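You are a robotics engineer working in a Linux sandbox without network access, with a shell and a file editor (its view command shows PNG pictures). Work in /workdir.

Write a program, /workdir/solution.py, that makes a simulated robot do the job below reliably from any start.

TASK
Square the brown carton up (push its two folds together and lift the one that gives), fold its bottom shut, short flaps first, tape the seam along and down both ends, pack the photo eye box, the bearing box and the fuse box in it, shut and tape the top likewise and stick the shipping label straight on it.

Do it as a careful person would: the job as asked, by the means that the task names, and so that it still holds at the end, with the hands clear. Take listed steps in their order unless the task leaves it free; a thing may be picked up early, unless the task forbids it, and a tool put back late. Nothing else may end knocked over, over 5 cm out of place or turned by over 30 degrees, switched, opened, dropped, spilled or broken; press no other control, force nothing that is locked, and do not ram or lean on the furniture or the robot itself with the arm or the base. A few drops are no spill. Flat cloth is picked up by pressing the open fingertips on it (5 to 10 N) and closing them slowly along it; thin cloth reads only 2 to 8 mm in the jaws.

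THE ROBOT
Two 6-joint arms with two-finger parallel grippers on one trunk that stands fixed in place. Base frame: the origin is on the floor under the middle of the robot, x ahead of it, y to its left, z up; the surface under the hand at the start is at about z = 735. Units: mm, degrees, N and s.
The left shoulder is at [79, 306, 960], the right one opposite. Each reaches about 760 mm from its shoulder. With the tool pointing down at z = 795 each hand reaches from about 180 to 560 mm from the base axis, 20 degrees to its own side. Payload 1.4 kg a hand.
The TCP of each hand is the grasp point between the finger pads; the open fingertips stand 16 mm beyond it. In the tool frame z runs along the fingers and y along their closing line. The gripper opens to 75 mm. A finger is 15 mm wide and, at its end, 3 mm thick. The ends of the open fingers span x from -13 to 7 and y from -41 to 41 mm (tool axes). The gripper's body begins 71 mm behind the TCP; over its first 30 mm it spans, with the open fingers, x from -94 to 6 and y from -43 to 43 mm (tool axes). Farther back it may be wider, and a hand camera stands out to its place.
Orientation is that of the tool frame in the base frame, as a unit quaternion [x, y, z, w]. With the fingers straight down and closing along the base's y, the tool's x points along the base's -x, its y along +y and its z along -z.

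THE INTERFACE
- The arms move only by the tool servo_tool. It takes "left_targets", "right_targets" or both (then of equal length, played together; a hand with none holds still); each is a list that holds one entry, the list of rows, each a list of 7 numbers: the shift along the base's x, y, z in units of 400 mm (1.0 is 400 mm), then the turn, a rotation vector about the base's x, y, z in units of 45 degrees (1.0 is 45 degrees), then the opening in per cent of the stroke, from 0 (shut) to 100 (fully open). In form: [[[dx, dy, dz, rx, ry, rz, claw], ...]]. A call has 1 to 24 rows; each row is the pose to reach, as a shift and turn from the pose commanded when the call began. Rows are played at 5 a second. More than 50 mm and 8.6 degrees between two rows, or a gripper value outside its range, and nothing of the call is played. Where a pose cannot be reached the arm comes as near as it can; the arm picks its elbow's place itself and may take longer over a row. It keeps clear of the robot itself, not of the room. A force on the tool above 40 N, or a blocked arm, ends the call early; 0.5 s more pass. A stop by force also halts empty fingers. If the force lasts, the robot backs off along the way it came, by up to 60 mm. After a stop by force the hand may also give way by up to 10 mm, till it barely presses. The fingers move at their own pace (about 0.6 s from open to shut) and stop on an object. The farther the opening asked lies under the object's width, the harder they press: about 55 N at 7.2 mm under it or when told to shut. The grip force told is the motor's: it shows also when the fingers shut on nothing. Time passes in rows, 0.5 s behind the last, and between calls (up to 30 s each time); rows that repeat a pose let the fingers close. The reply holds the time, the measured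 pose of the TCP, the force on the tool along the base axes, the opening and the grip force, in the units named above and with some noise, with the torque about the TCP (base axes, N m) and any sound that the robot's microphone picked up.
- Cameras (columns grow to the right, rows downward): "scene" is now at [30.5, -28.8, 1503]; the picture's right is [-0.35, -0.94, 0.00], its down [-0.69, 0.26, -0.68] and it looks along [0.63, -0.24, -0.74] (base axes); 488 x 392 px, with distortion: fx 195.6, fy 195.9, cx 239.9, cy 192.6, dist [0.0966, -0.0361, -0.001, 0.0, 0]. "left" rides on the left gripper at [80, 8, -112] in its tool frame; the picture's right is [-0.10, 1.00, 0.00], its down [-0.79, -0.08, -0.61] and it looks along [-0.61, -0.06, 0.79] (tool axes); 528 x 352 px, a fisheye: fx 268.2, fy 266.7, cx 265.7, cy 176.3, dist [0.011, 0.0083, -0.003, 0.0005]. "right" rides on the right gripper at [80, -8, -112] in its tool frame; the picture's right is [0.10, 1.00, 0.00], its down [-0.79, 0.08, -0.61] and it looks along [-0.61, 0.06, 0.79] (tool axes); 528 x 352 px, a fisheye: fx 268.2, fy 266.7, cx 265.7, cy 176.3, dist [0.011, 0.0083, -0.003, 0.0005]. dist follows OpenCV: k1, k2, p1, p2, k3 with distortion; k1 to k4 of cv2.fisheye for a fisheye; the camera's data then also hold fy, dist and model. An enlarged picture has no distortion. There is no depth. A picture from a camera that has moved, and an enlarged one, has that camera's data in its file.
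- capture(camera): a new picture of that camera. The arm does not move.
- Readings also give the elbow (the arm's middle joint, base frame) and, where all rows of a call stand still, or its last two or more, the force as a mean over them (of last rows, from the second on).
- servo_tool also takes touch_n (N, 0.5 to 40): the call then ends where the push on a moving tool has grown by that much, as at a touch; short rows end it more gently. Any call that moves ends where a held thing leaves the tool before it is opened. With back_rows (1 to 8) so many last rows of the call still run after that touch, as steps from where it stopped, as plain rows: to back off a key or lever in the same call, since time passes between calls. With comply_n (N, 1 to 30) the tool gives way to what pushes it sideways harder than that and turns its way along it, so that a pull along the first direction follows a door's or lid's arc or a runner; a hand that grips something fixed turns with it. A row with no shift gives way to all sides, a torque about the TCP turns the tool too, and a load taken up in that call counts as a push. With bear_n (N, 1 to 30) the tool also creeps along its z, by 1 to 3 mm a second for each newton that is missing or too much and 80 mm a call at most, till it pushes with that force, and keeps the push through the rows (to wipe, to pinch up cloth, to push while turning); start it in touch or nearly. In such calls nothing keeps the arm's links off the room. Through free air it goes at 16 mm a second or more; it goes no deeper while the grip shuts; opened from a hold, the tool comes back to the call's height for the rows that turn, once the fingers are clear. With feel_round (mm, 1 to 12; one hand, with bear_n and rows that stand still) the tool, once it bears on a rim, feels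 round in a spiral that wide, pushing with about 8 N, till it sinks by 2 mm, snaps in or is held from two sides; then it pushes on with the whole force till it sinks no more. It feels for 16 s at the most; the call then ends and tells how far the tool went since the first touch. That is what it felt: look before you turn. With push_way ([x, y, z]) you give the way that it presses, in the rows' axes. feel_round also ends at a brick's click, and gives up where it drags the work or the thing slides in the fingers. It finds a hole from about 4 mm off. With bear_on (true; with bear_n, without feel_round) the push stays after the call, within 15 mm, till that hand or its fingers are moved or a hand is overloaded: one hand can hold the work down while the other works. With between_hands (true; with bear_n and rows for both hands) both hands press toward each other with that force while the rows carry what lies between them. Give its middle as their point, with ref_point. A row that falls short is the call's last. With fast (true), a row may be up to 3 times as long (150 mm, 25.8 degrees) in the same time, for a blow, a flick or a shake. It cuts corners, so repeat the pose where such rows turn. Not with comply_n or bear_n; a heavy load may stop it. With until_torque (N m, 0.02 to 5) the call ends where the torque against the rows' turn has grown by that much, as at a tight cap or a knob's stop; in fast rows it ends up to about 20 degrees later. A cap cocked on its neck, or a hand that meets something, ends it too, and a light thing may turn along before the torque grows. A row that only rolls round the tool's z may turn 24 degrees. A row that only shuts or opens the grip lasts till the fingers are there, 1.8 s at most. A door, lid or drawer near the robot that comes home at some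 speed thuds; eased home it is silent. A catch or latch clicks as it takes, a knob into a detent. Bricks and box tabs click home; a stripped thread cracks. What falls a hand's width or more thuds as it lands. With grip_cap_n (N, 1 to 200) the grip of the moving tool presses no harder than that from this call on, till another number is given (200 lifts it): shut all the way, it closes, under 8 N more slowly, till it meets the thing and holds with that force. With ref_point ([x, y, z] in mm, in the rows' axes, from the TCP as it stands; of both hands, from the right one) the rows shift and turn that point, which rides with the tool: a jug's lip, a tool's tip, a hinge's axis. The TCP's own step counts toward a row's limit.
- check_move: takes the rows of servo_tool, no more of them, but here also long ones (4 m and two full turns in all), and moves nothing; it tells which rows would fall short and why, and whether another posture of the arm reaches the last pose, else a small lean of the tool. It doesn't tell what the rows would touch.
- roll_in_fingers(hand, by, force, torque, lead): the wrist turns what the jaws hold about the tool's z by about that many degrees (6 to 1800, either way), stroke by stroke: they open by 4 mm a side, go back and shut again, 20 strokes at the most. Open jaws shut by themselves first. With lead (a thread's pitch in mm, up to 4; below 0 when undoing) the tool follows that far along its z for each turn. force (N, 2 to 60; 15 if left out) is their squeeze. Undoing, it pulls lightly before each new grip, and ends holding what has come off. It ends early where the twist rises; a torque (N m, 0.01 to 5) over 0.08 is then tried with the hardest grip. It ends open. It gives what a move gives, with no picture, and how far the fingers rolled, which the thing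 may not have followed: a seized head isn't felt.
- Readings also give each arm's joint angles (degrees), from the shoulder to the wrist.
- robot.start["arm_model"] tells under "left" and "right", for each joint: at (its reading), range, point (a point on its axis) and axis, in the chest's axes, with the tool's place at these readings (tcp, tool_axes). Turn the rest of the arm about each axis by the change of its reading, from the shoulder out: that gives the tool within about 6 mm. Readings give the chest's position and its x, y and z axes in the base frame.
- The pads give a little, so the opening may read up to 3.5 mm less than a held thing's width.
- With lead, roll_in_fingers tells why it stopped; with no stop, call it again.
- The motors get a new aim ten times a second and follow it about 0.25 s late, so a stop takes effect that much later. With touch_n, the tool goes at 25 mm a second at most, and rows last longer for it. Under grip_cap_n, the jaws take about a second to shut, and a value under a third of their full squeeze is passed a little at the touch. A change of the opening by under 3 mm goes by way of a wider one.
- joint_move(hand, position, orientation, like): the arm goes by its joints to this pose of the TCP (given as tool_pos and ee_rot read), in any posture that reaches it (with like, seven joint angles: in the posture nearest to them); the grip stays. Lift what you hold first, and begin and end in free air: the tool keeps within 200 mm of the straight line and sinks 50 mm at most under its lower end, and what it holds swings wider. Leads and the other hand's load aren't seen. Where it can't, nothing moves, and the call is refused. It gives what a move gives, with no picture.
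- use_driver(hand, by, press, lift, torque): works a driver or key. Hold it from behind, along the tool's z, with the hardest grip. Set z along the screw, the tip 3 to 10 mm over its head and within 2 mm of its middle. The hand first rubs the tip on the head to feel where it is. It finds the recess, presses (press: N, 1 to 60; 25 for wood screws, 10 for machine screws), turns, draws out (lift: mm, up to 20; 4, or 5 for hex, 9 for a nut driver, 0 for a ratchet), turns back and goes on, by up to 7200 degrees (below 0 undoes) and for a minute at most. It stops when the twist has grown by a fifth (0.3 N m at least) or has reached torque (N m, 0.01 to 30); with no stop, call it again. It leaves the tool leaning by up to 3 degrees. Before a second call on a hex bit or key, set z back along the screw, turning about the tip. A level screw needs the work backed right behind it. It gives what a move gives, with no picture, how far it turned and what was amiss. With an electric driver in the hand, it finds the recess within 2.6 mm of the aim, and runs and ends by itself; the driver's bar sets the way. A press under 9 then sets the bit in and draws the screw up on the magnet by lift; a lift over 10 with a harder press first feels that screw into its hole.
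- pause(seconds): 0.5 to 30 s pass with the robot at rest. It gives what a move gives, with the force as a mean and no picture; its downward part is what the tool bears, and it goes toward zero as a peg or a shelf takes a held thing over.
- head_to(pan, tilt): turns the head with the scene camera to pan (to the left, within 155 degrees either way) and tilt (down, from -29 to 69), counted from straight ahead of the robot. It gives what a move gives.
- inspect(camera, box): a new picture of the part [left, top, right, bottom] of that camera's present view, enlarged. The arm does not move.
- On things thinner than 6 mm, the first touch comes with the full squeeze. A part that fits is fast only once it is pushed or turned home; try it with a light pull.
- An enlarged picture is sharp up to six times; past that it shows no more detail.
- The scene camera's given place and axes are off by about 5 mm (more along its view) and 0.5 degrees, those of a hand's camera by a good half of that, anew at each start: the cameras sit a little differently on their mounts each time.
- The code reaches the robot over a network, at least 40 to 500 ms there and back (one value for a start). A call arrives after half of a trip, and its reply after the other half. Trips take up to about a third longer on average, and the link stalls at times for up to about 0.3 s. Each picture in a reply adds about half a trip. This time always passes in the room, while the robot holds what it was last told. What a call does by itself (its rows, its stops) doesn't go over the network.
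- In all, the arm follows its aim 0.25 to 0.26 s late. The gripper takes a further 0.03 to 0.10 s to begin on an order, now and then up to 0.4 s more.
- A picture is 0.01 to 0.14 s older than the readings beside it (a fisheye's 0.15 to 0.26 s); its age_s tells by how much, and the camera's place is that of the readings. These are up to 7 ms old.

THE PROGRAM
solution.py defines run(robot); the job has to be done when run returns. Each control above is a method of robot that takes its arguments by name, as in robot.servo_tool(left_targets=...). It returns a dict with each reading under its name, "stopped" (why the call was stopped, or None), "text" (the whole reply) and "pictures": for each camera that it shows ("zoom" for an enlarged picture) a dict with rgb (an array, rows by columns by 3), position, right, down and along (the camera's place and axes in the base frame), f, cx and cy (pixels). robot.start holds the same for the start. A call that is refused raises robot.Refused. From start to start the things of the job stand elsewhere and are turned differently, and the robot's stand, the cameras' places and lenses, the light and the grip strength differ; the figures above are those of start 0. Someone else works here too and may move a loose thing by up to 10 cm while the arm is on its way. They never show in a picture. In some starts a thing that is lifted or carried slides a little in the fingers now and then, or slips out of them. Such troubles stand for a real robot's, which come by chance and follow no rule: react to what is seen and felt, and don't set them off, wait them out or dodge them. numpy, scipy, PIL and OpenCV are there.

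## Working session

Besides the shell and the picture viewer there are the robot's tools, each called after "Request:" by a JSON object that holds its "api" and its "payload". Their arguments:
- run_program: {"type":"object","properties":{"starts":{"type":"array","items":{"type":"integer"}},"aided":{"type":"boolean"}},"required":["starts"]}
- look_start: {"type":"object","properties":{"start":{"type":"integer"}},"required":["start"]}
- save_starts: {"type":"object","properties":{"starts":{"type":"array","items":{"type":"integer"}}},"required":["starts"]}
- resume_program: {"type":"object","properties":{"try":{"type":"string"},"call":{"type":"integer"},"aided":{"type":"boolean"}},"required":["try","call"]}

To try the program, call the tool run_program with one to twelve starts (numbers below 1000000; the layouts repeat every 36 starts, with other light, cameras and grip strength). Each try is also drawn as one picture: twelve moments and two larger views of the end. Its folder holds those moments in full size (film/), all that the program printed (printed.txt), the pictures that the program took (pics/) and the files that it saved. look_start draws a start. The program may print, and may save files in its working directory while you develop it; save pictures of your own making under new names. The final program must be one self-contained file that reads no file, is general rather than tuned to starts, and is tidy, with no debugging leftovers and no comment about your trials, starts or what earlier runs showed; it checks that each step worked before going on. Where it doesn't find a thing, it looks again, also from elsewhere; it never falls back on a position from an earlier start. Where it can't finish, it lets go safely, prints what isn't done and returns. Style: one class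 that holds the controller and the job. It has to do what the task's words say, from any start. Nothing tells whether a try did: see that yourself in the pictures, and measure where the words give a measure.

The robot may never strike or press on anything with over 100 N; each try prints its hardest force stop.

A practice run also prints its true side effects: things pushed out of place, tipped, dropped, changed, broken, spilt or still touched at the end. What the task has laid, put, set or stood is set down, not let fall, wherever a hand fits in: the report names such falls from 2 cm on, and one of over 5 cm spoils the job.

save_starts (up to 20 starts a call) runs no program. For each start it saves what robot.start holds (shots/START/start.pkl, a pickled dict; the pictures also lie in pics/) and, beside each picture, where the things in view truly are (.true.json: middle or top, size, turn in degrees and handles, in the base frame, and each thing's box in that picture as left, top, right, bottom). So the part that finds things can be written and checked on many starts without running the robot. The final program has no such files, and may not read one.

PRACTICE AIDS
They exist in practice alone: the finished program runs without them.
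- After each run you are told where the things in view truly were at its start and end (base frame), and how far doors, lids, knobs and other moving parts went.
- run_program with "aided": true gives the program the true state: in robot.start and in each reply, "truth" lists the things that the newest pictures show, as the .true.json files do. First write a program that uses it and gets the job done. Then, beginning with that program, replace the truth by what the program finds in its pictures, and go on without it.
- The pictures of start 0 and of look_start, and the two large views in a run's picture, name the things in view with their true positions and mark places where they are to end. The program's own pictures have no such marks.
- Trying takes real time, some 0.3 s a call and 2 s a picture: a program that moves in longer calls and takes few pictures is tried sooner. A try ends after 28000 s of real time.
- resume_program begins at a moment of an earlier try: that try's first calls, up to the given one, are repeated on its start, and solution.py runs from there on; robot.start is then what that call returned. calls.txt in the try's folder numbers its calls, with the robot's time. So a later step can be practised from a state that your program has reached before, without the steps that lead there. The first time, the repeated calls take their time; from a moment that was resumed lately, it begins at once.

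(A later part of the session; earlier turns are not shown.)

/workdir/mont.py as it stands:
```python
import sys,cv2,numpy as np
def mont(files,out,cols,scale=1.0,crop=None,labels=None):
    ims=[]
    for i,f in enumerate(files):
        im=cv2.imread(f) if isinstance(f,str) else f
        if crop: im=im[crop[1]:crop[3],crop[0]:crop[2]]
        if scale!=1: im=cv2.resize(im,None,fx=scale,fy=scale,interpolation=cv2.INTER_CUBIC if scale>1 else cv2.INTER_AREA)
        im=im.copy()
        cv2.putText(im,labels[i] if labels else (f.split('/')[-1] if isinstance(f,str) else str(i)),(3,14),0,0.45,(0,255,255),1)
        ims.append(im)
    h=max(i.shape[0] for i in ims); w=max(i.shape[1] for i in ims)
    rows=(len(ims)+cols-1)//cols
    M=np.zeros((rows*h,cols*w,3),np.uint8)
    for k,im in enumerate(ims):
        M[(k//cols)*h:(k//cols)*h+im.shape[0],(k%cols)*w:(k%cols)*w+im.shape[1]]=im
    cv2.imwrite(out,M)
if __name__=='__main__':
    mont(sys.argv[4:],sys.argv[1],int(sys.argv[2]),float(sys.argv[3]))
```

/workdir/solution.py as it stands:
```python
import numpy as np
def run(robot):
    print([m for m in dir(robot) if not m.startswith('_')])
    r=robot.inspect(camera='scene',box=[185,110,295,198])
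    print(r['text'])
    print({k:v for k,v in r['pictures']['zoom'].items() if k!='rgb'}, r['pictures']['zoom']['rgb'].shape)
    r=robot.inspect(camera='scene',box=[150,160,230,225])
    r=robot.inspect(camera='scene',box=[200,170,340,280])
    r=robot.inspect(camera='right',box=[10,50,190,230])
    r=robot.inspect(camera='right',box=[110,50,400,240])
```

View /workdir/v/m.png

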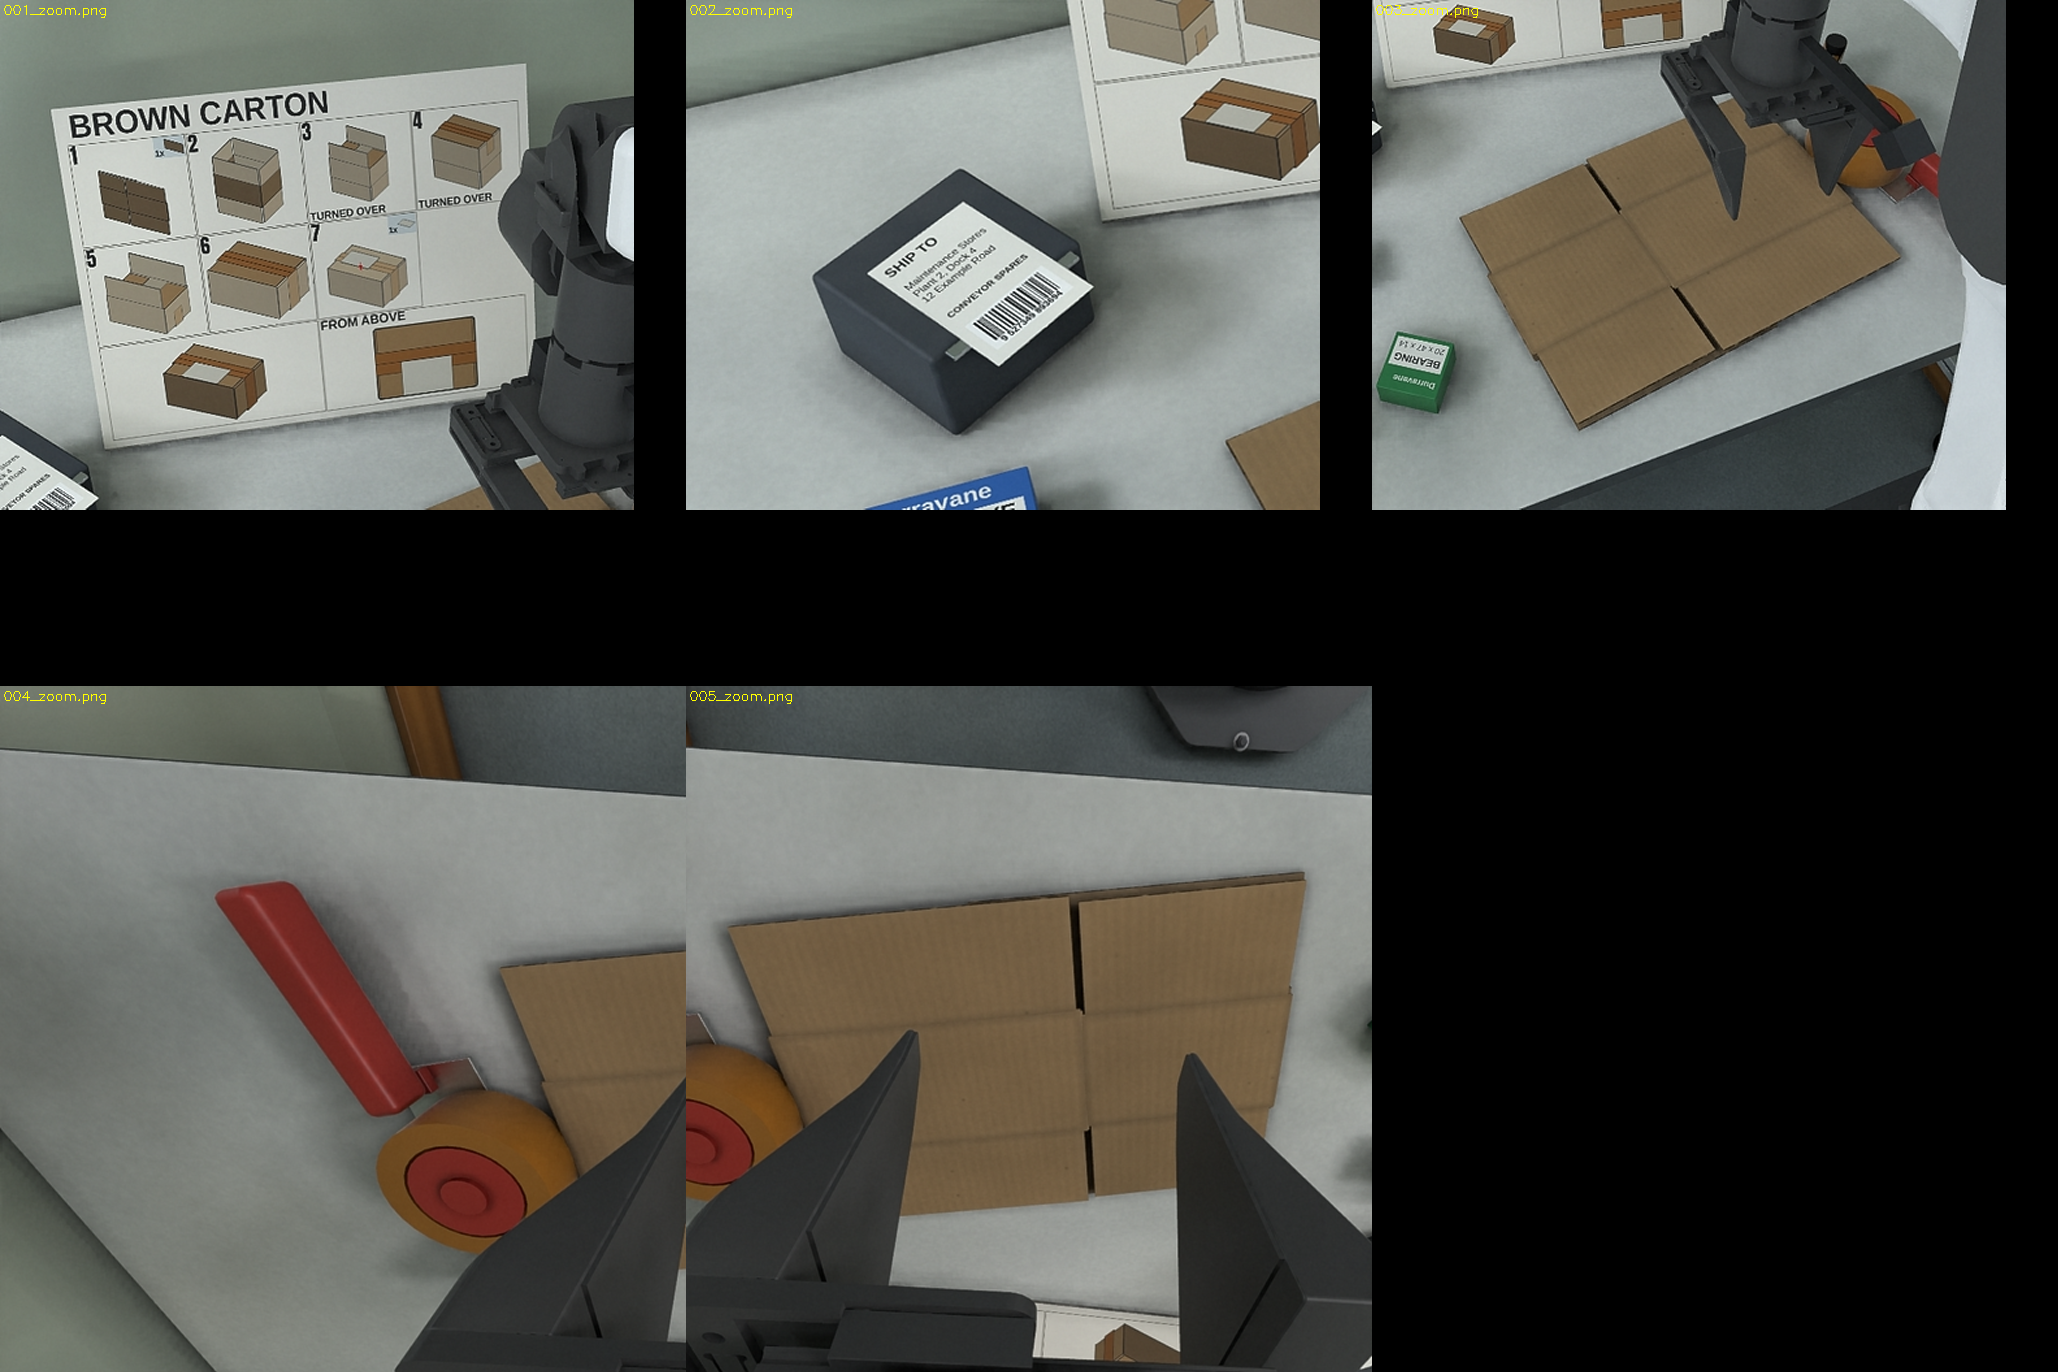

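View /workdir/runs/004_start0/film.png

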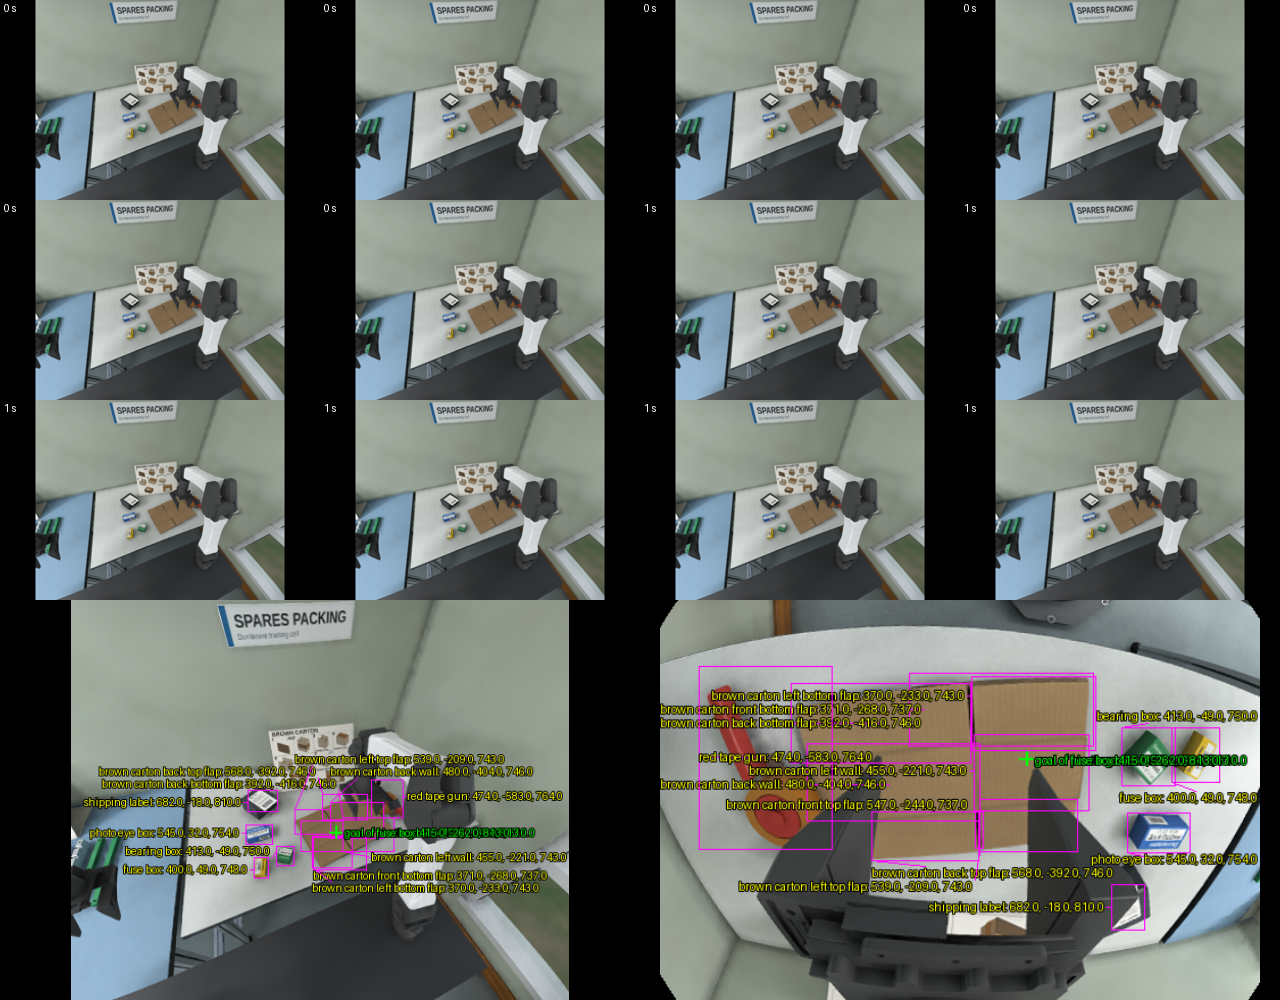

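```bash
cd /workdir; cat > lib0.py <<'E'
import numpy as np, time
from scipy.spatial.transform import Rotation as Rot
np.set_printoptions(precision=1,suppress=True,linewidth=200)
def frame(z,y):
    z=np.array(z,float); z/=np.linalg.norm(z); y=np.array(y,float); y-=z*(y@z); y/=np.linalg.norm(y)
    return np.column_stack([np.cross(y,z),y,z])
def rot(axis,deg):
    a=np.array(axis,float); return Rot.from_rotvec(a/np.linalg.norm(a)*np.radians(deg)).as_matrix()
DOWN=frame([0,0,-1],[0,1,0])
class B:
    def __init__(s,robot):
        s.robot=robot; s.r=robot.start
        s.cmd={h:s.read(h) for h in('left','right')}
        s.grip={h:100. for h in s.cmd}
    def read(s,h):
        return np.array(s.r[h+'_tool_pos'],float),Rot.from_quat(s.r[h+'_ee_rot']).as_matrix()
    def go(s,h,p,R=None,step=30,ang=7,**kw):
        p0,R0=s.cmd[h]; p=np.array(p,float); R=R0 if R is None else R
        rv=Rot.from_matrix(R@R0.T).as_rotvec()
        n=int(max(1,np.ceil(np.linalg.norm(p-p0)/step),np.ceil(np.degrees(np.linalg.norm(rv))/ang)))
        done=0
        while done<n:
            k=min(24,n-done)
            rows=[list((p-p0)*i/n/400)+list(np.degrees(rv)*i/n/45)+[s.grip[h]] for i in range(1,k+1)]
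            s.r=s.robot.servo_tool(**{h+'_targets':[rows]},**kw); done+=k
        s.cmd[h]=(p,R)
        a,b=s.read(h)
        print(h,'err',a-p,np.degrees(Rot.from_matrix(b@R.T).as_rotvec()),s.r['stopped'],s.r[h+'_ft_force'],s.r[h+'_joint angles'])
        return s.r
E
cat > t.py <<'E'
def run(robot):
    b=B(robot)
    t=time.time()
    r=b.go('right',[480,-500,1000],DOWN)
    print(r['text'],list(r.keys()),list(r['pictures']),time.time()-t)
    r=b.go('right',[560,-560,950],DOWN)
    r=robot.capture(camera='right'); print(r['text'],list(r.keys()),list(r['pictures']))
    r=b.go('right',[470,-480,900],rot([1,0,0],-40)@DOWN)
    robot.capture(camera='right')
    r=b.go('right',[300,-700,1050],DOWN)
    robot.head_to(pan=-35,tilt=40)
    robot.capture(camera='scene')
    r=b.go('right',[480,-330,950],rot([0,1,0],-90)@DOWN)
    robot.capture(camera='right')
E
cat lib0.py t.py > solution.py
```

```text
(no output)
```

Request:
{"api": "run_program", "payload": {"starts": [0], "aided": true}}

```text
start 0: the program ran to its end; ended at 12 s after 10 calls; force stops 0; side effects: none; picture: runs/005_start0/film.png
truly, at the start (base frame, mm): brown carton middle [459.0, -256.0, 737.0], turned -82.0 degrees; photo eye box middle [545.0, 32.0, 754.0], turned -91.0 degrees; brown carton inside top [415.0, -262.0, 813.0], turned -82.0 degrees; bearing box middle [413.0, -49.0, 750.0], turned 57.0 degrees; fuse box middle [400.0, 49.0, 748.0], turned 165.0 degrees; shipping label middle [682.0, -18.0, 810.0], turned -58.0 degrees; brown carton front bottom flap middle [371.0, -268.0, 737.0], turned to 0.0 degrees (shut 90.0, open 0.0); brown carton back bottom flap middle [392.0, -416.0, 746.0], turned to 0.0 degrees (shut 90.0, open 0.0); brown carton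 left bottom flap middle [370.0, -233.0, 743.0], turned to 0.0 degrees (shut 90.0, open 0.0); brown carton back wall middle [480.0, -404.0, 746.0], turned to 178.0 degrees (shut 90.0, open 0.0); brown carton left wall middle [455.0, -221.0, 743.0], turned to 2.0 degrees (shut 90.0, open 0.0); brown carton front top flap middle [547.0, -244.0, 737.0], turned to 0.0 degrees (shut 90.0, open 0.0); brown carton back top flap middle [568.0, -392.0, 746.0], turned to 0.0 degrees (shut 90.0, open 0.0); brown carton left top flap middle [539.0, -209.0, 743.0], turned to 0.0 degrees (shut 90.0, open 0.0); red tape gun middle [474.0, -583.0, 764.0], turned 12.0 degrees
truly, at the end (base frame, mm): brown carton middle [459.0, -256.0, 737.0], turned -82.0 degrees; photo eye box middle [545.0, 32.0, 754.0], turned -91.0 degrees; brown carton inside top [415.0, -262.0, 813.0], turned -82.0 degrees; bearing box middle [413.0, -49.0, 750.0], turned 57.0 degrees; fuse box middle [400.0, 49.0, 748.0], turned 165.0 degrees; shipping label middle [682.0, -18.0, 810.0], turned -58.0 degrees; brown carton left bottom flap middle [370.0, -233.0, 743.0], turned to 0.0 degrees (shut 90.0, open 0.0); brown carton left wall middle [455.0, -221.0, 743.0], turned to 2.0 degrees (shut 90.0, open 0.0); brown carton front bottom flap middle [371.0, -268.0, 737.0], turned to 0.0 degrees (shut 90.0, open 0.0); brown carton left top flap middle [539.0, -209.0, 743.0], turned to 0.0 degrees (shut 90.0, open 0.0); brown carton front top flap middle [547.0, -244.0, 737.0], turned to 0.0 degrees (shut 90.0, open 0.0); brown carton back bottom flap middle [392.0, -416.0, 746.0], turned to 0.0 degrees (shut 90.0, open 0.0); brown carton back wall middle [480.0, -404.0, 746.0], turned to 178.0 degrees (shut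 90.0, open 0.0); brown carton back top flap middle [568.0, -392.0, 746.0], turned to 0.0 degrees (shut 90.0, open 0.0); label feeder middle [704.0, -4.0, 772.0], turned -58.0 degrees; red tape gun middle [474.0, -583.0, 764.0], turned 12.0 degrees
truly, parts that move: brown carton front bottom flap turns from 90 (shut) to 0 (open) degrees: 0 at the start, 0 to 0 on the way, 0 at the end; brown carton back bottom flap turns from 90 (shut) to 0 (open) degrees: 0 at the start, 0 to 0 on the way, 0 at the end; brown carton left bottom flap turns from 90 (shut) to 0 (open) degrees: 0 at the start, 0 to 0 on the way, 0 at the end; brown carton back wall turns from 90 (shut) to 0 (open) degrees: 178 at the start, 178 to 178 on the way, 178 at the end; brown carton left wall turns from 90 (shut) to 0 (open) degrees: 2 at the start, 2 to 2 on the way, 2 at the end; brown carton front top flap turns from 90 (shut) to 0 (open) degrees: 0 at the start, 0 to 0 on the way, 0 at the end; brown carton back top flap turns from 90 (shut) to 0 (open) degrees: 0 at the start, 0 to 0 on the way, 0 at the end; brown carton left top flap turns from 90 (shut) to 0 (open) degrees: 0 at the start, 0 to 0 on the way, 0 at the end
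right err [-35.1  68.5 -16.6] [-2.1 -6.5  0.2] None [-4.6, 2.6, -4.9] [-17.0, 35.3, 0.0, 56.6, 81.2, 90.0, -17.3]
time_s: 1.6
left_tool_pos: [300.2, 397.1, 948.2]
left_ee_rot: [0.0, 1.0, 0.004, -0.001]
left_ft_force: [-0.4, 0.0, -0.6]
left_moment: [0.02, 0.02, 0.01]
left_gripper_width: 75.0
left_gripper_force: 0.1
left_joint angles: [-18.6, 6.6, 0.0, 104.9, 68.5, 90.5, -18.6]
left_elbow: [107.9, 316.2, 1221.9]
right_tool_pos: [444.9, -431.5, 983.4]
right_ee_rot: [-0.002, 0.998, -0.018, 0.057]
right_ft_force: [-4.6, 2.6, -4.9]
right_moment: [-0.25, -0.72, -0.03]
right_gripper_width: 75.0
right_gripper_force: 0.0
right_joint angles: [-17.0, 35.3, 0.0, 56.6, 81.2, 90.0, -17.3]
right_elbow: [225.1, -349.9, 1175.1]
right hand out of reach, approached as far as the arm can: row 5 (row 5: joint 4 at its end (1 is at the shoulder); short by 17.0 mm and 0.0 degrees)
right joints allow a turn about the tool's z of: [140.0, -100.0]
chest position: [-0.1, 0.2, 960.2]
chest axes: [[1.0, 0.0, 0.0], [0.0, 1.0, 0.0], [0.0, 0.0, 1.0]]
head pan, tilt: [-20.7, 47.4] ['stopped', 'text', 'time_s', 'left_tool_pos', 'left_ee_rot', 'left_ft_force', 'left_moment', 'left_gripper_width', 'left_gripper_force', 'left_joint angles', 'left_elbow', 'right_tool_pos', 'right_ee_rot', 'right_ft_force', 'right_moment', 'right_gripper_width', 'right_gripper_force', 'right_joint angles', 'right_elbow', 'right hand out of reach, approached as far as the arm can', "right joints allow a turn about the tool's z of", 'chest position', 'chest axes', 'head pan, tilt', 'truth', 'pictures'] [] 1.2906877994537354
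right err [-99.5 117.1  22.9] [-2.5 -7.3  0.2] None [-6.4, 1.4, -5.2] [-17.7, 39.2, 0.0, 52.6, 80.4, 90.2, -17.9]
taken ['stopped', 'text', 'taken', 'truth', 'pictures'] ['right']
right err [-128.3  125.4   27.5] [ 0.  -0.   0.3] None [5.0, 1.3, -0.6] [9.2, 17.7, 0.0, 105.3, 64.3, 129.4, 11.5]
right err [-98.  145.4   5. ] [-8.1 -2.1  0.2] None [-0.9, 2.7, -3.3] [-52.0, 4.4, 0.0, 82.9, 84.9, 93.3, -52.5]
right err [-104.5  153.3    5.8] [-0. -1. -6.] None [0.2, -0.9, 2.5] [43.3, 1.3, 0.0, 167.7, -80.6, 139.3, -1.2]
```

```bash
cd /workdir; python3 mont.py v/m.png 2 1.5 runs/005_start0/pics/00[1-9]*.png; cat > kin0.py <<'E'
import pickle,numpy as np
from scipy.spatial.transform import Rotation as Rot
np.set_printoptions(precision=3,suppress=True,linewidth=200)
for s in (0,1,7):
  d=pickle.load(open(f'shots/{s}/start.pkl','rb'))
  for h in('left','right'):
    m=d['arm_model'][h]
    P=np.array(m['point']);A=np.array(m['axis']);q=np.array(m['at']);tcp=np.array(m['tcp']);T=np.array(m['tool_axes']).T
    z=[0,0,0,90,0,90,0]
    for i in range(7):
        if i==2: continue
        R=Rot.from_rotvec(A[i]/np.linalg.norm(A[i])*np.radians(z[i]-q[i])).as_matrix()
        for j in range(i+1,7): P[j]=P[i]+R@(P[j]-P[i]);A[j]=R@A[j]
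        tcp=P[i]+R@(tcp-P[i]);T=R@T
    print(s,h);print(np.hstack([P,A]));print(tcp,T.T)
E
python3 kin0.py | head -42
```

```text
0 left
[[ 60.    300.    -40.9     0.      0.     -1.   ]
 [ 80.049 299.995   0.      0.      1.      0.   ]
 [ 80.049 299.995   0.      0.      0.      0.   ]
 [ 80.007 299.957 264.029   0.      1.      0.   ]
 [325.062 299.992 323.997   0.      1.      0.   ]
 [399.097 299.95  363.492   0.     -0.      1.   ]
 [434.364 299.981 323.997  -1.      0.      0.   ]]
[565.345 299.908 279.926] [[-0.  0. -1.]
 [ 0.  1. -0.]
 [ 1. -0. -0.]]
0 right
[[  60.    -300.     -40.9      0.       0.       1.   ]
 [  80.021 -300.       0.      -0.       1.       0.   ]
 [  80.021 -300.       0.       0.       0.       0.   ]
 [  79.972 -299.987  264.036   -0.       1.       0.   ]
 [ 325.018 -299.965  323.934   -0.       1.       0.   ]
 [ 398.991 -299.986  363.456   -0.      -0.      -1.   ]
 [ 434.319 -299.984  323.955    1.      -0.      -0.   ]]
[ 565.32  -299.979  279.955] [[-0. -0. -1.]
 [ 0.  1. -0.]
 [ 1. -0. -0.]]
1 left
[[ 60.    300.    -40.9     0.      0.     -1.   ]
 [ 80.012 299.973   0.      0.      1.      0.   ]
 [ 80.012 299.973   0.      0.      0.      0.   ]
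 [ 80.016 300.025 263.97    0.      1.      0.   ]
 [324.992 300.024 324.019   0.      1.      0.   ]
 [398.979 299.968 363.554   0.     -0.      1.   ]
 [434.294 299.985 324.072  -1.     -0.     -0.   ]]
[565.264 300.089 280.071] [[ 0. -0. -1.]
 [-0.  1. -0.]
 [ 1.  0.  0.]]
1 right
[[  60.    -300.     -40.9      0.       0.       1.   ]
 [  79.981 -299.952    0.       0.       1.       0.   ]
 [  79.981 -299.952    0.       0.       0.       0.   ]
 [  80.039 -299.95   264.039    0.       1.      -0.   ]
 [ 325.041 -299.953  323.939    0.       1.      -0.   ]
 [ 398.976 -300.024  363.421   -0.       0.      -1.   ]
 [ 434.342 -299.983  323.952    1.      -0.      -0.   ]]
[ 565.316 -300.045  279.874] [[-0.  0. -1.]
```

View /workdir/v/m.png

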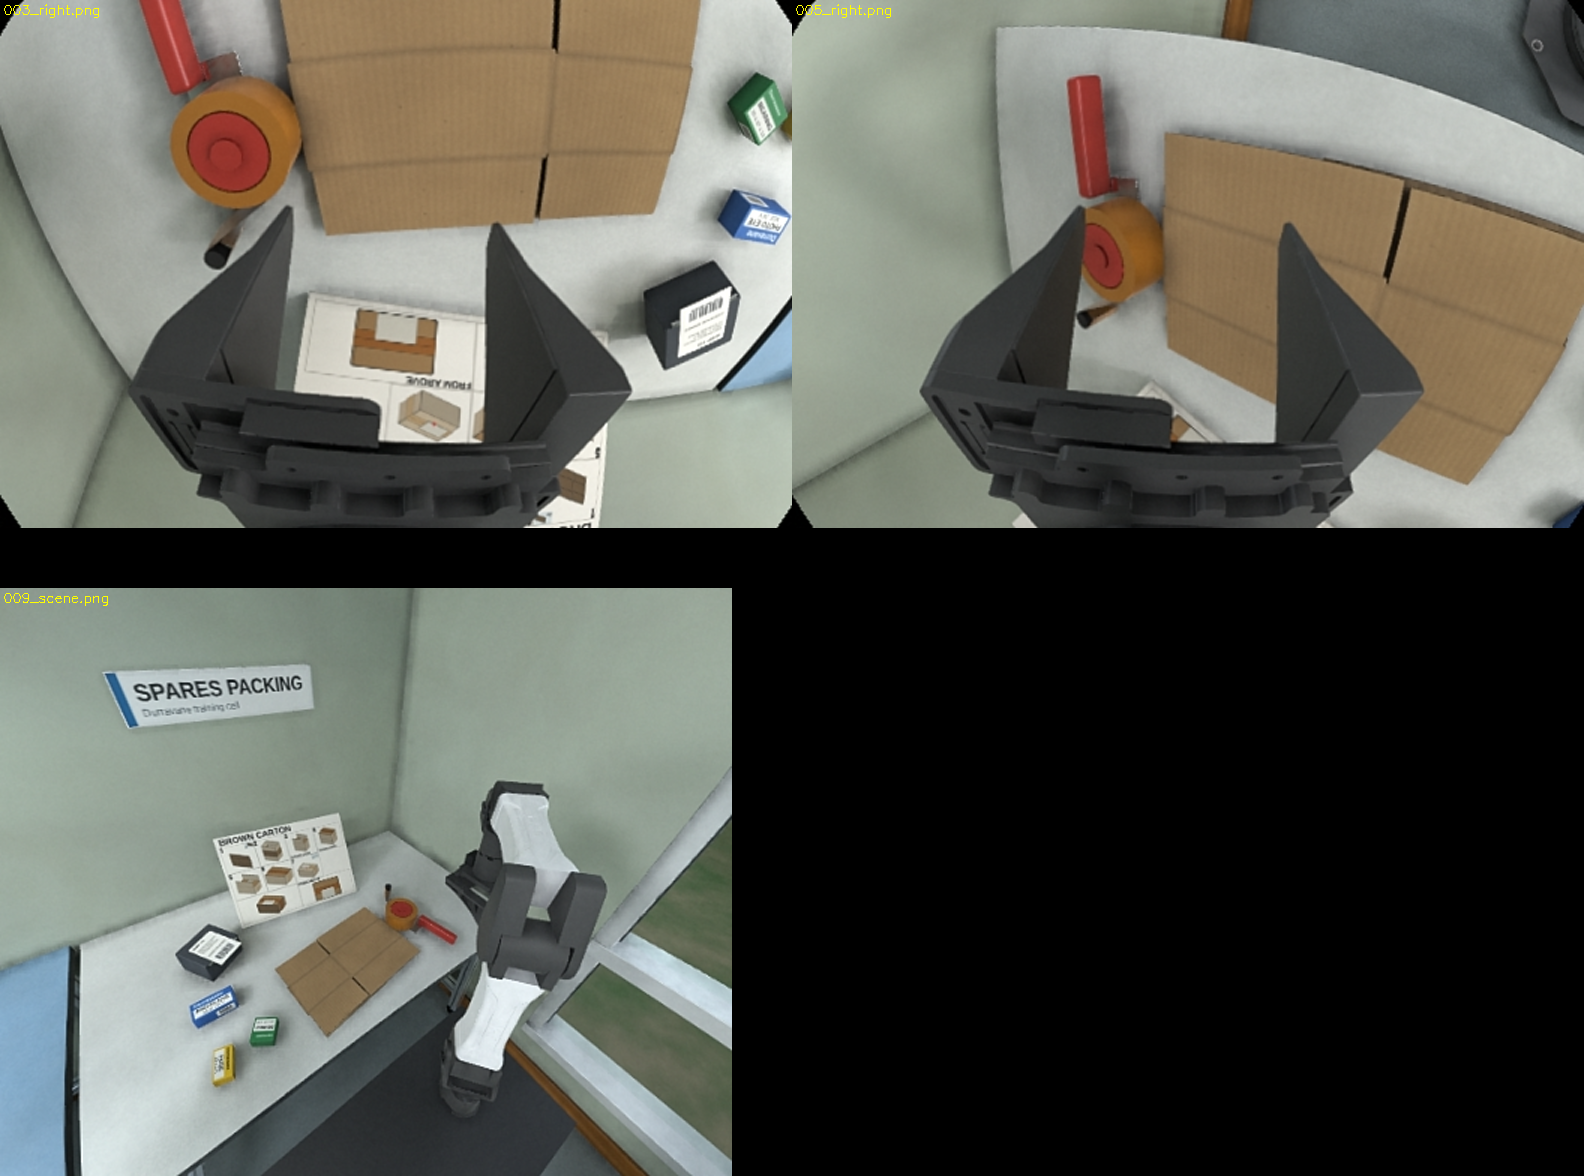

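```bash
cd /workdir; cat > kin.py <<'E'
import numpy as np, time, pickle
from scipy.spatial.transform import Rotation as Rot
np.set_printoptions(precision=1,suppress=True,linewidth=200)
def unit(v):
    v=np.array(v,float); return v/np.linalg.norm(v)
def frame(z,y):
    z=unit(z); y=np.array(y,float); y=unit(y-z*(y@z))
    return np.column_stack([np.cross(y,z),y,z])
def rot(axis,deg):
    return Rot.from_rotvec(unit(axis)*np.radians(deg)).as_matrix()
X,Y,Z=np.eye(3)
DOWN=frame([0,0,-1],[0,1,0])
FWD=frame([1,0,0],[0,1,0])
SIDE={'left':1,'right':-1}
# q = (yaw to the left, shoulder, elbow, wrist pitch, wrist yaw to the left, roll about tool z)
def from_read(h,a):
    s=SIDE[h]
    return np.array([-s*a[0],a[1],a[3],a[4],s*(a[5]-90),-s*a[6]])
def limits(h):
    lo=np.array([-148,-88,2,-88,-88,-118.]);hi=np.array([173,118,175,88,88,118.])
    if h=='left': lo[0],hi[0]=-173,148
    return lo,hi
def chain(h,q):
    R=rot(Z,q[0]); p=np.array([60,300*SIDE[h],960.]); P=[p];A=[Z]
    p=p+R@[20,0,0]; P.append(p);A.append(R@Y); R=R@rot(Y,q[1])
    p=p+R@[0,0,264]; P.append(p);A.append(R@Y); R=R@rot(Y,q[2]-90)
    p=p+R@[245,0,60]; P.append(p);A.append(R@Y); R=R@rot(Y,q[3])
    p=p+R@[74,0,0]; P.append(p);A.append(R@Z); R=R@rot(Z,q[4])
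    P.append(p);A.append(R@X); R=R@rot(X,q[5])
    p=p+R@[166.3,0,-44]
    return p,R@FWD,np.array(P),np.array(A)
def fk(h,q): return chain(h,q)[:2]
def ik(h,p,R):
    W=np.array(p)-44*R[:,0]-166.3*R[:,2]-[60,300*SIDE[h],960.]
    yaw=np.degrees(np.arctan2(W[1],W[0])); Ry=rot(Z,-yaw)
    W=Ry@W; T=Ry@R; z=T[:,2]
    best=None
    for sg in (1,):
        pitch=np.degrees(np.arctan2(-z[2]*sg,z[0]*sg))
        if pitch<-120: pitch+=360
        wy=np.degrees(np.arcsin(np.clip(z[1],-1,1)))
        M=(rot(Y,pitch)@rot(Z,wy)).T@T@FWD.T
        roll=np.degrees(np.arctan2(M[2,1],M[1,1]))
        c=np.array([W[0]-20-74*np.cos(np.radians(pitch)),W[2]+74*np.sin(np.radians(pitch))])
        d=np.linalg.norm(c); a,b=264,np.hypot(245,60)
        ce=(a*a+b*b-d*d)/(2*a*b); cs=(a*a+d*d-b*b)/(2*a*d)
        inner=np.degrees(np.arccos(np.clip(ce,-1,1)))
        sh=np.degrees(np.arctan2(c[0],c[1])-np.arccos(np.clip(cs,-1,1)))
        el=180-inner+np.degrees(np.arctan2(60,245))
        q=np.array([yaw,sh,el,pitch-sh-el+90,wy,roll])
        lo,hi=limits(h)
        m=min(np.min(q-lo),np.min(hi-q),(a+b-d)/2)
    return q,m
E
python3 -c "
from kin import *
for s in range(0,36,7):
  d=pickle.load(open(f'shots/{s}/start.pkl','rb'))
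  for h in SIDE:
    q=from_read(h,d[h+'_joint angles']);p,R=fk(h,q);R0=Rot.from_quat(d[h+'_ee_rot']).as_matrix()
    print(p-d[h+'_tool_pos'],np.degrees(Rot.from_matrix(R@R0.T).as_rotvec()),ik(h,p,R)[0]-q)
q=from_read('right',[9.2, 17.7, 0.0, 105.3, 64.3, 129.4, 11.5]);p,R=fk('right',q);print(p,np.array([470,-480,900])+[-128.3,125.4,27.5],np.degrees(Rot.from_matrix(R@DOWN.T).as_rotvec()),ik('right',p,R)[0]-q)
for tilt in (-30,-15,0,15,30,45,60,90):
  print('tilt',tilt,end=': ')
  for z in (740,800,850,900,950,1000,1050,1100):
    ok=[x for x in range(60,900,5) if ik('right',[x,-300,z],rot(Y,-tilt)@DOWN)[1]>3]
    print(z,(min(ok),max(ok)) if ok else None,end=' ')
  print()
"
```

```text
[-0.1  0.1 -0.1] [0. 0. 0.] [-0.  0.  0. -0.  0. -0.]
[-0.1 -0.  -0.1] [-0.   0.1 -0. ] [-0. -0.  0.  0. -0. -0.]
[ 0.2 -0.5 -0.3] [-0.1  0.1 -0. ] [ 0.  0. -0.  0. -0.  0.]
[-0.   0.2 -0.1] [0. 0. 0.] [ 0.  0. -0.  0. -0.  0.]
[ 0.2 -0.1 -0.3] [ 0. -0.  0.] [-0.  0.  0. -0.  0. -0.]
[-0.3  0.2  0.2] [-0.  -0.1  0. ] [ 0.  0. -0.  0.  0.  0.]
[ 0.3 -0.4 -0. ] [-0.   0.  -0.1] [ 0.  0.  0. -0.  0. -0.]
[-0.1 -0.1  0.2] [-0.1 -0.   0. ] [ 0.  0. -0.  0. -0.  0.]
[ 0.3 -0.2  0.1] [0. 0. 0.] [ 0.  0. -0.  0. -0.  0.]
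[-0.1  0.  -0.1] [-0.   0.  -0.1] [ 0. -0.  0. -0. -0.  0.]
[-0.2 -0.3  0. ] [0.1 0.1 0. ] [ 0. -0. -0.  0. -0.  0.]
[0.  0.4 0.3] [-0.  -0.   0.1] [ 0. -0.  0.  0.  0.  0.]
[ 341.5 -354.5  927.5] [ 341.7 -354.6  927.5] [-40.   -0.2   0.3] [0. 0. 0. 0. 0. 0.]
tilt -30: 740 (60, 410) 800 (60, 390) 850 (60, 360) 900 (60, 305) 950 None 1000 None 1050 None 1100 None 
tilt -15: 740 (75, 485) 800 (60, 470) 850 (60, 450) 900 (60, 410) 950 (115, 340) 1000 None 1050 None 1100 None 
tilt 0: 740 (135, 545) 800 (95, 535) 850 (60, 525) 900 (65, 505) 950 (105, 465) 1000 (180, 390) 1050 None 1100 None 
tilt 15: 740 (195, 605) 800 (155, 600) 850 (70, 590) 900 (80, 575) 950 (105, 550) 1000 (140, 520) 1050 (205, 455) 1100 None 
tilt 30: 740 (260, 670) 800 (235, 665) 850 (135, 655) 900 (110, 640) 950 (110, 620) 1000 (120, 590) 1050 (155, 555) 1100 (205, 510) 
tilt 45: 740 (320, 725) 800 (310, 725) 850 (260, 720) 900 (180, 705) 950 (150, 690) 1000 (150, 665) 1050 (150, 635) 1100 (150, 595) 
tilt 60: 740 (405, 770) 800 (365, 775) 850 (355, 770) 900 (245, 765) 950 (225, 750) 1000 (185, 735) 1050 (185, 710) 1100 (185, 680) 
tilt 90: 740 (660, 795) 800 (640, 815) 850 (605, 825) 900 (545, 830) 950 (415, 825) 1000 (375, 820) 1050 (285, 810) 1100 (255, 795) 
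```

```bash
cd /workdir; cat > lib1.py <<'E'
import cv2
def project(cam,P):
    d=np.atleast_2d(P)-np.array(cam['position'])
    x,y,z=d@np.array(cam['right']),d@np.array(cam['down']),d@np.array(cam['along'])
    m=cam.get('model'); k=cam.get('dist')
    if m=='fisheye':
        r=np.hypot(x,y)+1e-9; t=np.arctan2(r,z); td=t*(1+k[0]*t**2+k[1]*t**4+k[2]*t**6+k[3]*t**8)
        u,v=x/r*td,y/r*td
    else:
        u,v=x/z,y/z
        if m=='radial':
            r2=u*u+v*v; g=1+k[0]*r2+k[1]*r2**2+k[4]*r2**3
            u,v=u*g+2*k[2]*u*v+k[3]*(r2+2*u*u),v*g+k[2]*(r2+2*v*v)+2*k[3]*u*v
    return np.column_stack([cam['cx']+cam['f']*u,cam['cy']+cam.get('fy',cam['f'])*v])
def rv(R): return np.degrees(Rot.from_matrix(R).as_rotvec())
def mat(v): return Rot.from_rotvec(np.radians(v)).as_matrix()
class B:
    def __init__(s,robot,state=None):
        s.robot=robot; s.r=robot.start
        if 'left_tool_pos' not in s.r: s.r=robot.pause(seconds=0.5)
        s.cmd={h:s.read(h) for h in SIDE}
        s.grip={h:100. if s.r[h+'_gripper_width']>70 else 0. for h in s.cmd}
        s.cam={}
        s.quiet=False
    def read(s,h):
        return np.array(s.r[h+'_tool_pos'],float),Rot.from_quat(s.r[h+'_ee_rot']).as_matrix()
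    def path(s,step=30,ang=7,hold=0,**kw):
        way={h:kw.pop(h) for h in SIDE if h in kw}
        way={h:(w if isinstance(w,list) else [w]) for h,w in way.items()}
        n=max(len(w) for w in way.values())
        rows={h:[] for h in way}; cur={h:s.cmd[h] for h in way}
        for i in range(n):
            nx={h:w[min(i,len(w)-1)] for h,w in way.items()}
            nx={h:(cur[h][0] if t[0] is None else np.array(t[0],float),cur[h][1] if len(t)<2 or t[1] is None else t[1],t[2] if len(t)>2 else None) for h,t in nx.items()}
            k=int(max([1]+[np.ceil(np.linalg.norm(nx[h][0]-cur[h][0])/step-1e-6) for h in way]+[np.ceil(np.linalg.norm(rv(nx[h][1]@cur[h][1].T))/ang-1e-6) for h in way]))
            for h in way:
                if nx[h][2] is not None: s.grip[h]=nx[h][2]
                v=rv(nx[h][1]@cur[h][1].T)
                for j in range(1,k+1): rows[h].append((cur[h][0]+(nx[h][0]-cur[h][0])*j/k,mat(v*j/k)@cur[h][1],s.grip[h]))
                cur[h]=nx[h][:2]
        for h in way:
            rows[h]+=[rows[h][-1]]*hold
            m=[ik(h,p,R)[1] for p,R,g in rows[h]]
            if min(m)<1: 
                j=int(np.argmin(m)); print('UNREACHABLE',h,j,rows[h][j][0],ik(h,*rows[h][j][:2])[0]); raise RuntimeError('reach')
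        N=len(rows[h])
        for a in range(0,N,24):
            arg={h+'_targets':[[[float(x) for x in list((p-s.cmd[h][0])/400)+list(rv(R@s.cmd[h][1].T)/45)+[g]] for p,R,g in rows[h][a:a+24]]] for h in way}
            s.r=s.robot.servo_tool(**arg,**kw)
            for h in way: s.cmd[h]=rows[h][a:a+24][-1][:2]
            odd=[k+': '+str(v) for k,v in s.r.items() if not k.startswith(('left_','right_','chest','head','time','truth','pictures','text','stopped','left joints','right joints'))]
            if odd: print(odd)
            if s.r['stopped']:
                print('STOP',s.r['stopped'])
                for h in way: s.cmd[h]=s.read(h)
                break
        if not s.quiet:
          for h in way:
            a,b=s.read(h)
            print(f"{s.r['time_s']:.0f}s",h[0],a,'err',a-s.cmd[h][0],rv(b@s.cmd[h][1].T),'F',s.r[h+'_ft_force'],'w',s.r[h+'_gripper_width'])
        return s.r
    def go(s,h,p,R=None,g=None,**kw): return s.path(**{h:(p,R,g)},**kw)
    def rel(s,h,d,R=None,g=None,**kw): return s.go(h,s.cmd[h][0]+d,None if R is None else R@s.cmd[h][1],g,**kw)
    def cap(s,c):
        r=s.robot.capture(camera=c); s.cam[c]=r['pictures'][c]; s.truth=r.get('truth'); return s.cam[c]
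    def head(s,P):
        d=np.array(P)-[0,0,1503]
        s.r=s.robot.head_to(pan=float(np.degrees(np.arctan2(d[1],d[0]))),tilt=float(min(69,np.degrees(np.arctan2(-d[2],np.hypot(*d[:2])-30)))))
        s.cap('scene')
    def zoom(s,P,size=500,c='scene'):
        if c!='scene' or c not in s.cam: s.cap(c)
        cam=s.cam[c]; u,v=project(cam,P)[0]; H,W=cam['rgb'].shape[:2]
        w=size/2*cam['f']/np.linalg.norm(np.array(P)-cam['position']); h=w*H/W
        u=np.clip(u,w,W-w);v=np.clip(v,h,H-h)
        r=s.robot.inspect(camera=c,box=[int(u-w),int(v-h),int(u+w),int(v+h)]); s.truth=r.get('truth')
        return r['pictures']['zoom']
E
cat > t.py <<'E'
def run(robot):
    b=B(robot)
    G=np.array([474,-583,764.])
    Rz=rot(Z,-35)
    b.go('right',[400,-500,930],Rz@DOWN)
    b.go('right',[510,-600,880],Rz@rot(Y,-10)@DOWN)
    b.zoom(G+[20,0,0],330,'right')
    b.go('right',[600,-560,850],rot(Z,-60)@rot(Y,-25)@DOWN)
    b.zoom(G+[100,20,0],200,'right')
    b.go('right',[480,-540,860],rot(Z,-80)@rot(Y,-20)@DOWN)
    b.zoom(G+[-20,0,0],250,'right')
    b.go('right',[400,-400,930],DOWN)
    b.go('right',[560,-300,930],rot(Y,-45)@DOWN)
    b.zoom([760,-300,870],450,'right')
    b.go('right',[400,-100,930],rot(Z,20)@DOWN)
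    b.head(G)
    b.zoom(G,400)
E
cat kin.py lib1.py t.py > solution.py
```

```text
(no output)
```

Request:
{"api": "run_program", "payload": {"starts": [0]}}

```text
start 0: the program crashed; ended at 2 s after 1 calls; force stops 0; side effects: none; picture: runs/006_start0/film.png
truly, at the start (base frame, mm): brown carton middle [459.0, -256.0, 737.0], turned -82.0 degrees; photo eye box middle [545.0, 32.0, 754.0], turned -91.0 degrees; brown carton inside top [415.0, -262.0, 813.0], turned -82.0 degrees; bearing box middle [413.0, -49.0, 750.0], turned 57.0 degrees; fuse box middle [400.0, 49.0, 748.0], turned 165.0 degrees; shipping label middle [682.0, -18.0, 810.0], turned -58.0 degrees; brown carton front bottom flap middle [371.0, -268.0, 737.0], turned to 0.0 degrees (shut 90.0, open 0.0); brown carton back bottom flap middle [392.0, -416.0, 746.0], turned to 0.0 degrees (shut 90.0, open 0.0); brown carton left bottom flap middle [370.0, -233.0, 743.0], turned to 0.0 degrees (shut 90.0, open 0.0); brown carton back wall middle [480.0, -404.0, 746.0], turned to 178.0 degrees (shut 90.0, open 0.0); brown carton left wall middle [455.0, -221.0, 743.0], turned to 2.0 degrees (shut 90.0, open 0.0); brown carton front top flap middle [547.0, -244.0, 737.0], turned to 0.0 degrees (shut 90.0, open 0.0); brown carton back top flap middle [568.0, -392.0, 746.0], turned to 0.0 degrees (shut 90.0, open 0.0); brown carton left top flap middle [539.0, -209.0, 743.0], turned to 0.0 degrees (shut 90.0, open 0.0); red tape gun middle [474.0, -583.0, 764.0], turned 12.0 degrees
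truly, at the end (base frame, mm): brown carton middle [459.0, -256.0, 737.0], turned -82.0 degrees; photo eye box middle [545.0, 32.0, 754.0], turned -91.0 degrees; brown carton inside top [415.0, -262.0, 813.0], turned -82.0 degrees; bearing box middle [413.0, -49.0, 750.0], turned 57.0 degrees; fuse box middle [400.0, 49.0, 748.0], turned 165.0 degrees; shipping label middle [682.0, -18.0, 810.0], turned -58.0 degrees; brown carton back bottom flap middle [392.0, -416.0, 746.0], turned to 0.0 degrees (shut 90.0, open 0.0); red tape gun middle [474.0, -583.0, 764.0], turned 12.0 degrees; brown carton back wall middle [480.0, -404.0, 746.0], turned to 178.0 degrees (shut 90.0, open 0.0); brown carton back top flap middle [568.0, -392.0, 746.0], turned to 0.0 degrees (shut 90.0, open 0.0); brown carton front bottom flap middle [371.0, -268.0, 737.0], turned to 0.0 degrees (shut 90.0, open 0.0); brown carton left bottom flap middle [370.0, -233.0, 743.0], turned to 0.0 degrees (shut 90.0, open 0.0); brown carton left wall middle [455.0, -221.0, 743.0], turned to 2.0 degrees (shut 90.0, open 0.0); brown carton front top flap middle [547.0, -244.0, 737.0], turned to 0.0 degrees (shut 90.0, open 0.0); brown carton left top flap middle [539.0, -209.0, 743.0], turned to 0.0 degrees (shut 90.0, open 0.0)
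truly, parts that move: brown carton front bottom flap turns from 90 (shut) to 0 (open) degrees: 0 at the start, 0 to 0 on the way, 0 at the end; brown carton back bottom flap turns from 90 (shut) to 0 (open) degrees: 0 at the start, 0 to 0 on the way, 0 at the end; brown carton left bottom flap turns from 90 (shut) to 0 (open) degrees: 0 at the start, 0 to 0 on the way, 0 at the end; brown carton back wall turns from 90 (shut) to 0 (open) degrees: 178 at the start, 178 to 178 on the way, 178 at the end; brown carton left wall turns from 90 (shut) to 0 (open) degrees: 2 at the start, 2 to 2 on the way, 2 at the end; brown carton front top flap turns from 90 (shut) to 0 (open) degrees: 0 at the start, 0 to 0 on the way, 0 at the end; brown carton back top flap turns from 90 (shut) to 0 (open) degrees: 0 at the start, 0 to 0 on the way, 0 at the end; brown carton left top flap turns from 90 (shut) to 0 (open) degrees: 0 at the start, 0 to 0 on the way, 0 at the end
2s r [ 399.  -499.2  930.4] err [-1.   0.8  0.4] [-0.1 -0.2 -0. ] F [-8.1, 5.8, -2.4] w 75.0
UNREACHABLE right 5 [ 510. -600.  880.] [-33.7  72.5  13.8  83.7  -0.2   1.3]
Traceback (most recent call last):
  File "solution.py", line 135, in run
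    b.go('right',[510,-600,880],Rz@rot(Y,-10)@DOWN)
    ~~~~^^^^^^^^^^^^^^^^^^^^^^^^^^^^^^^^^^^^^^^^^^^
  File "solution.py", line 115, in go
    def go(s,h,p,R=None,g=None,**kw): return s.path(**{h:(p,R,g)},**kw)
                                             ~~~~~~^^^^^^^^^^^^^^^^^^^^
  File "solution.py", line 98, in path
    j=int(np.argmin(m)); print('UNREACHABLE',h,j,rows[h][j][0],ik(h,*rows[h][j][:2])[0]); raise RuntimeError('reach')
                                                                                          ^^^^^^^^^^^^^^^^^^^^^^^^^^^
RuntimeError: reach
```

```bash
cd /workdir; cat > dry.py <<'E'
"""Offline stand-in: plays rows kinematically so that reach errors show before a real try."""
import sys,pickle,runpy,numpy as np,json,glob
from scipy.spatial.transform import Rotation as Rot
class Fake:
    class Refused(Exception): pass
    def __init__(s,n,over=None):
        s.start=pickle.load(open(f'/workdir/shots/{n}/start.pkl','rb')); s.d=dict(s.start)
        T={}
        for f in glob.glob(f'/workdir/shots/{n}/pics/*.true.json'):
            for t in json.load(open(f))['things']: T[t['name']]=t
        s.start['truth']=s.d['truth']=list(T.values())
        if over: s.start.update(over); s.d.update(over)
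    def servo_tool(s,**k):
        for h in('left','right'):
            if h+'_targets' in k:
                r=np.array(k[h+'_targets'][0][-1])
                s.d[h+'_tool_pos']=list(np.array(s.d[h+'_tool_pos'])+r[:3]*400)
                s.d[h+'_ee_rot']=list((Rot.from_rotvec(np.radians(r[3:6]*45))*Rot.from_quat(s.d[h+'_ee_rot'])).as_quat())
                s.d[h+'_gripper_width']=r[6]*.75
        return {k:v for k,v in s.d.items() if k!='arm_model'}
    def pause(s,**k): return dict(s.d)
    head_to=capture=pause
    def inspect(s,camera,box): return dict(s.d,pictures={'zoom':s.start['pictures'][camera]})
if __name__=='__main__':
    import os; os.makedirs('/tmp/dry',exist_ok=True); os.chdir('/tmp/dry')
    runpy.run_path('/workdir/solution.py')['run'](Fake(int(sys.argv[1]),eval(sys.argv[2]) if len(sys.argv)>2 else None))
E
cat > t.py <<'E'
def run(robot):
    b=B(robot)
    G=np.array([474,-583,764.])
    Rz=rot(Z,-35)
    b.go('right',[400,-500,930],Rz@DOWN)
    b.go('right',[490,-590,880],Rz@rot(Y,-15)@DOWN)
    b.zoom(G+[20,0,0],330,'right')
    b.go('right',[620,-560,840],rot(Z,-60)@rot(Y,-45)@DOWN)
    b.zoom(G+[100,20,0],200,'right')
    b.go('right',[480,-560,850],rot(Z,-80)@rot(Y,-30)@DOWN)
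    b.zoom(G+[-20,0,0],250,'right')
    b.go('right',[400,-400,930],DOWN)
    b.go('right',[560,-300,930],rot(Y,-45)@DOWN)
    b.zoom([760,-300,870],450,'right')
    b.go('right',[400,-100,930],rot(Z,20)@DOWN)
    b.head(G)
    b.zoom(G,400)
E
cat kin.py lib1.py t.py > solution.py; python3 dry.py 0 2>&1 | tail -3
```

```text
0s r [ 400. -400.  930.] err [0. 0. 0.] [ 0. -0. -0.] F [0.2, -0.1, -0.2] w 75.0
0s r [ 560. -300.  930.] err [0. 0. 0.] [ 0. -0. -0.] F [0.2, -0.1, -0.2] w 75.0
0s r [ 400. -100.  930.] err [0. 0. 0.] [ 0. -0. -0.] F [0.2, -0.1, -0.2] w 75.0
```

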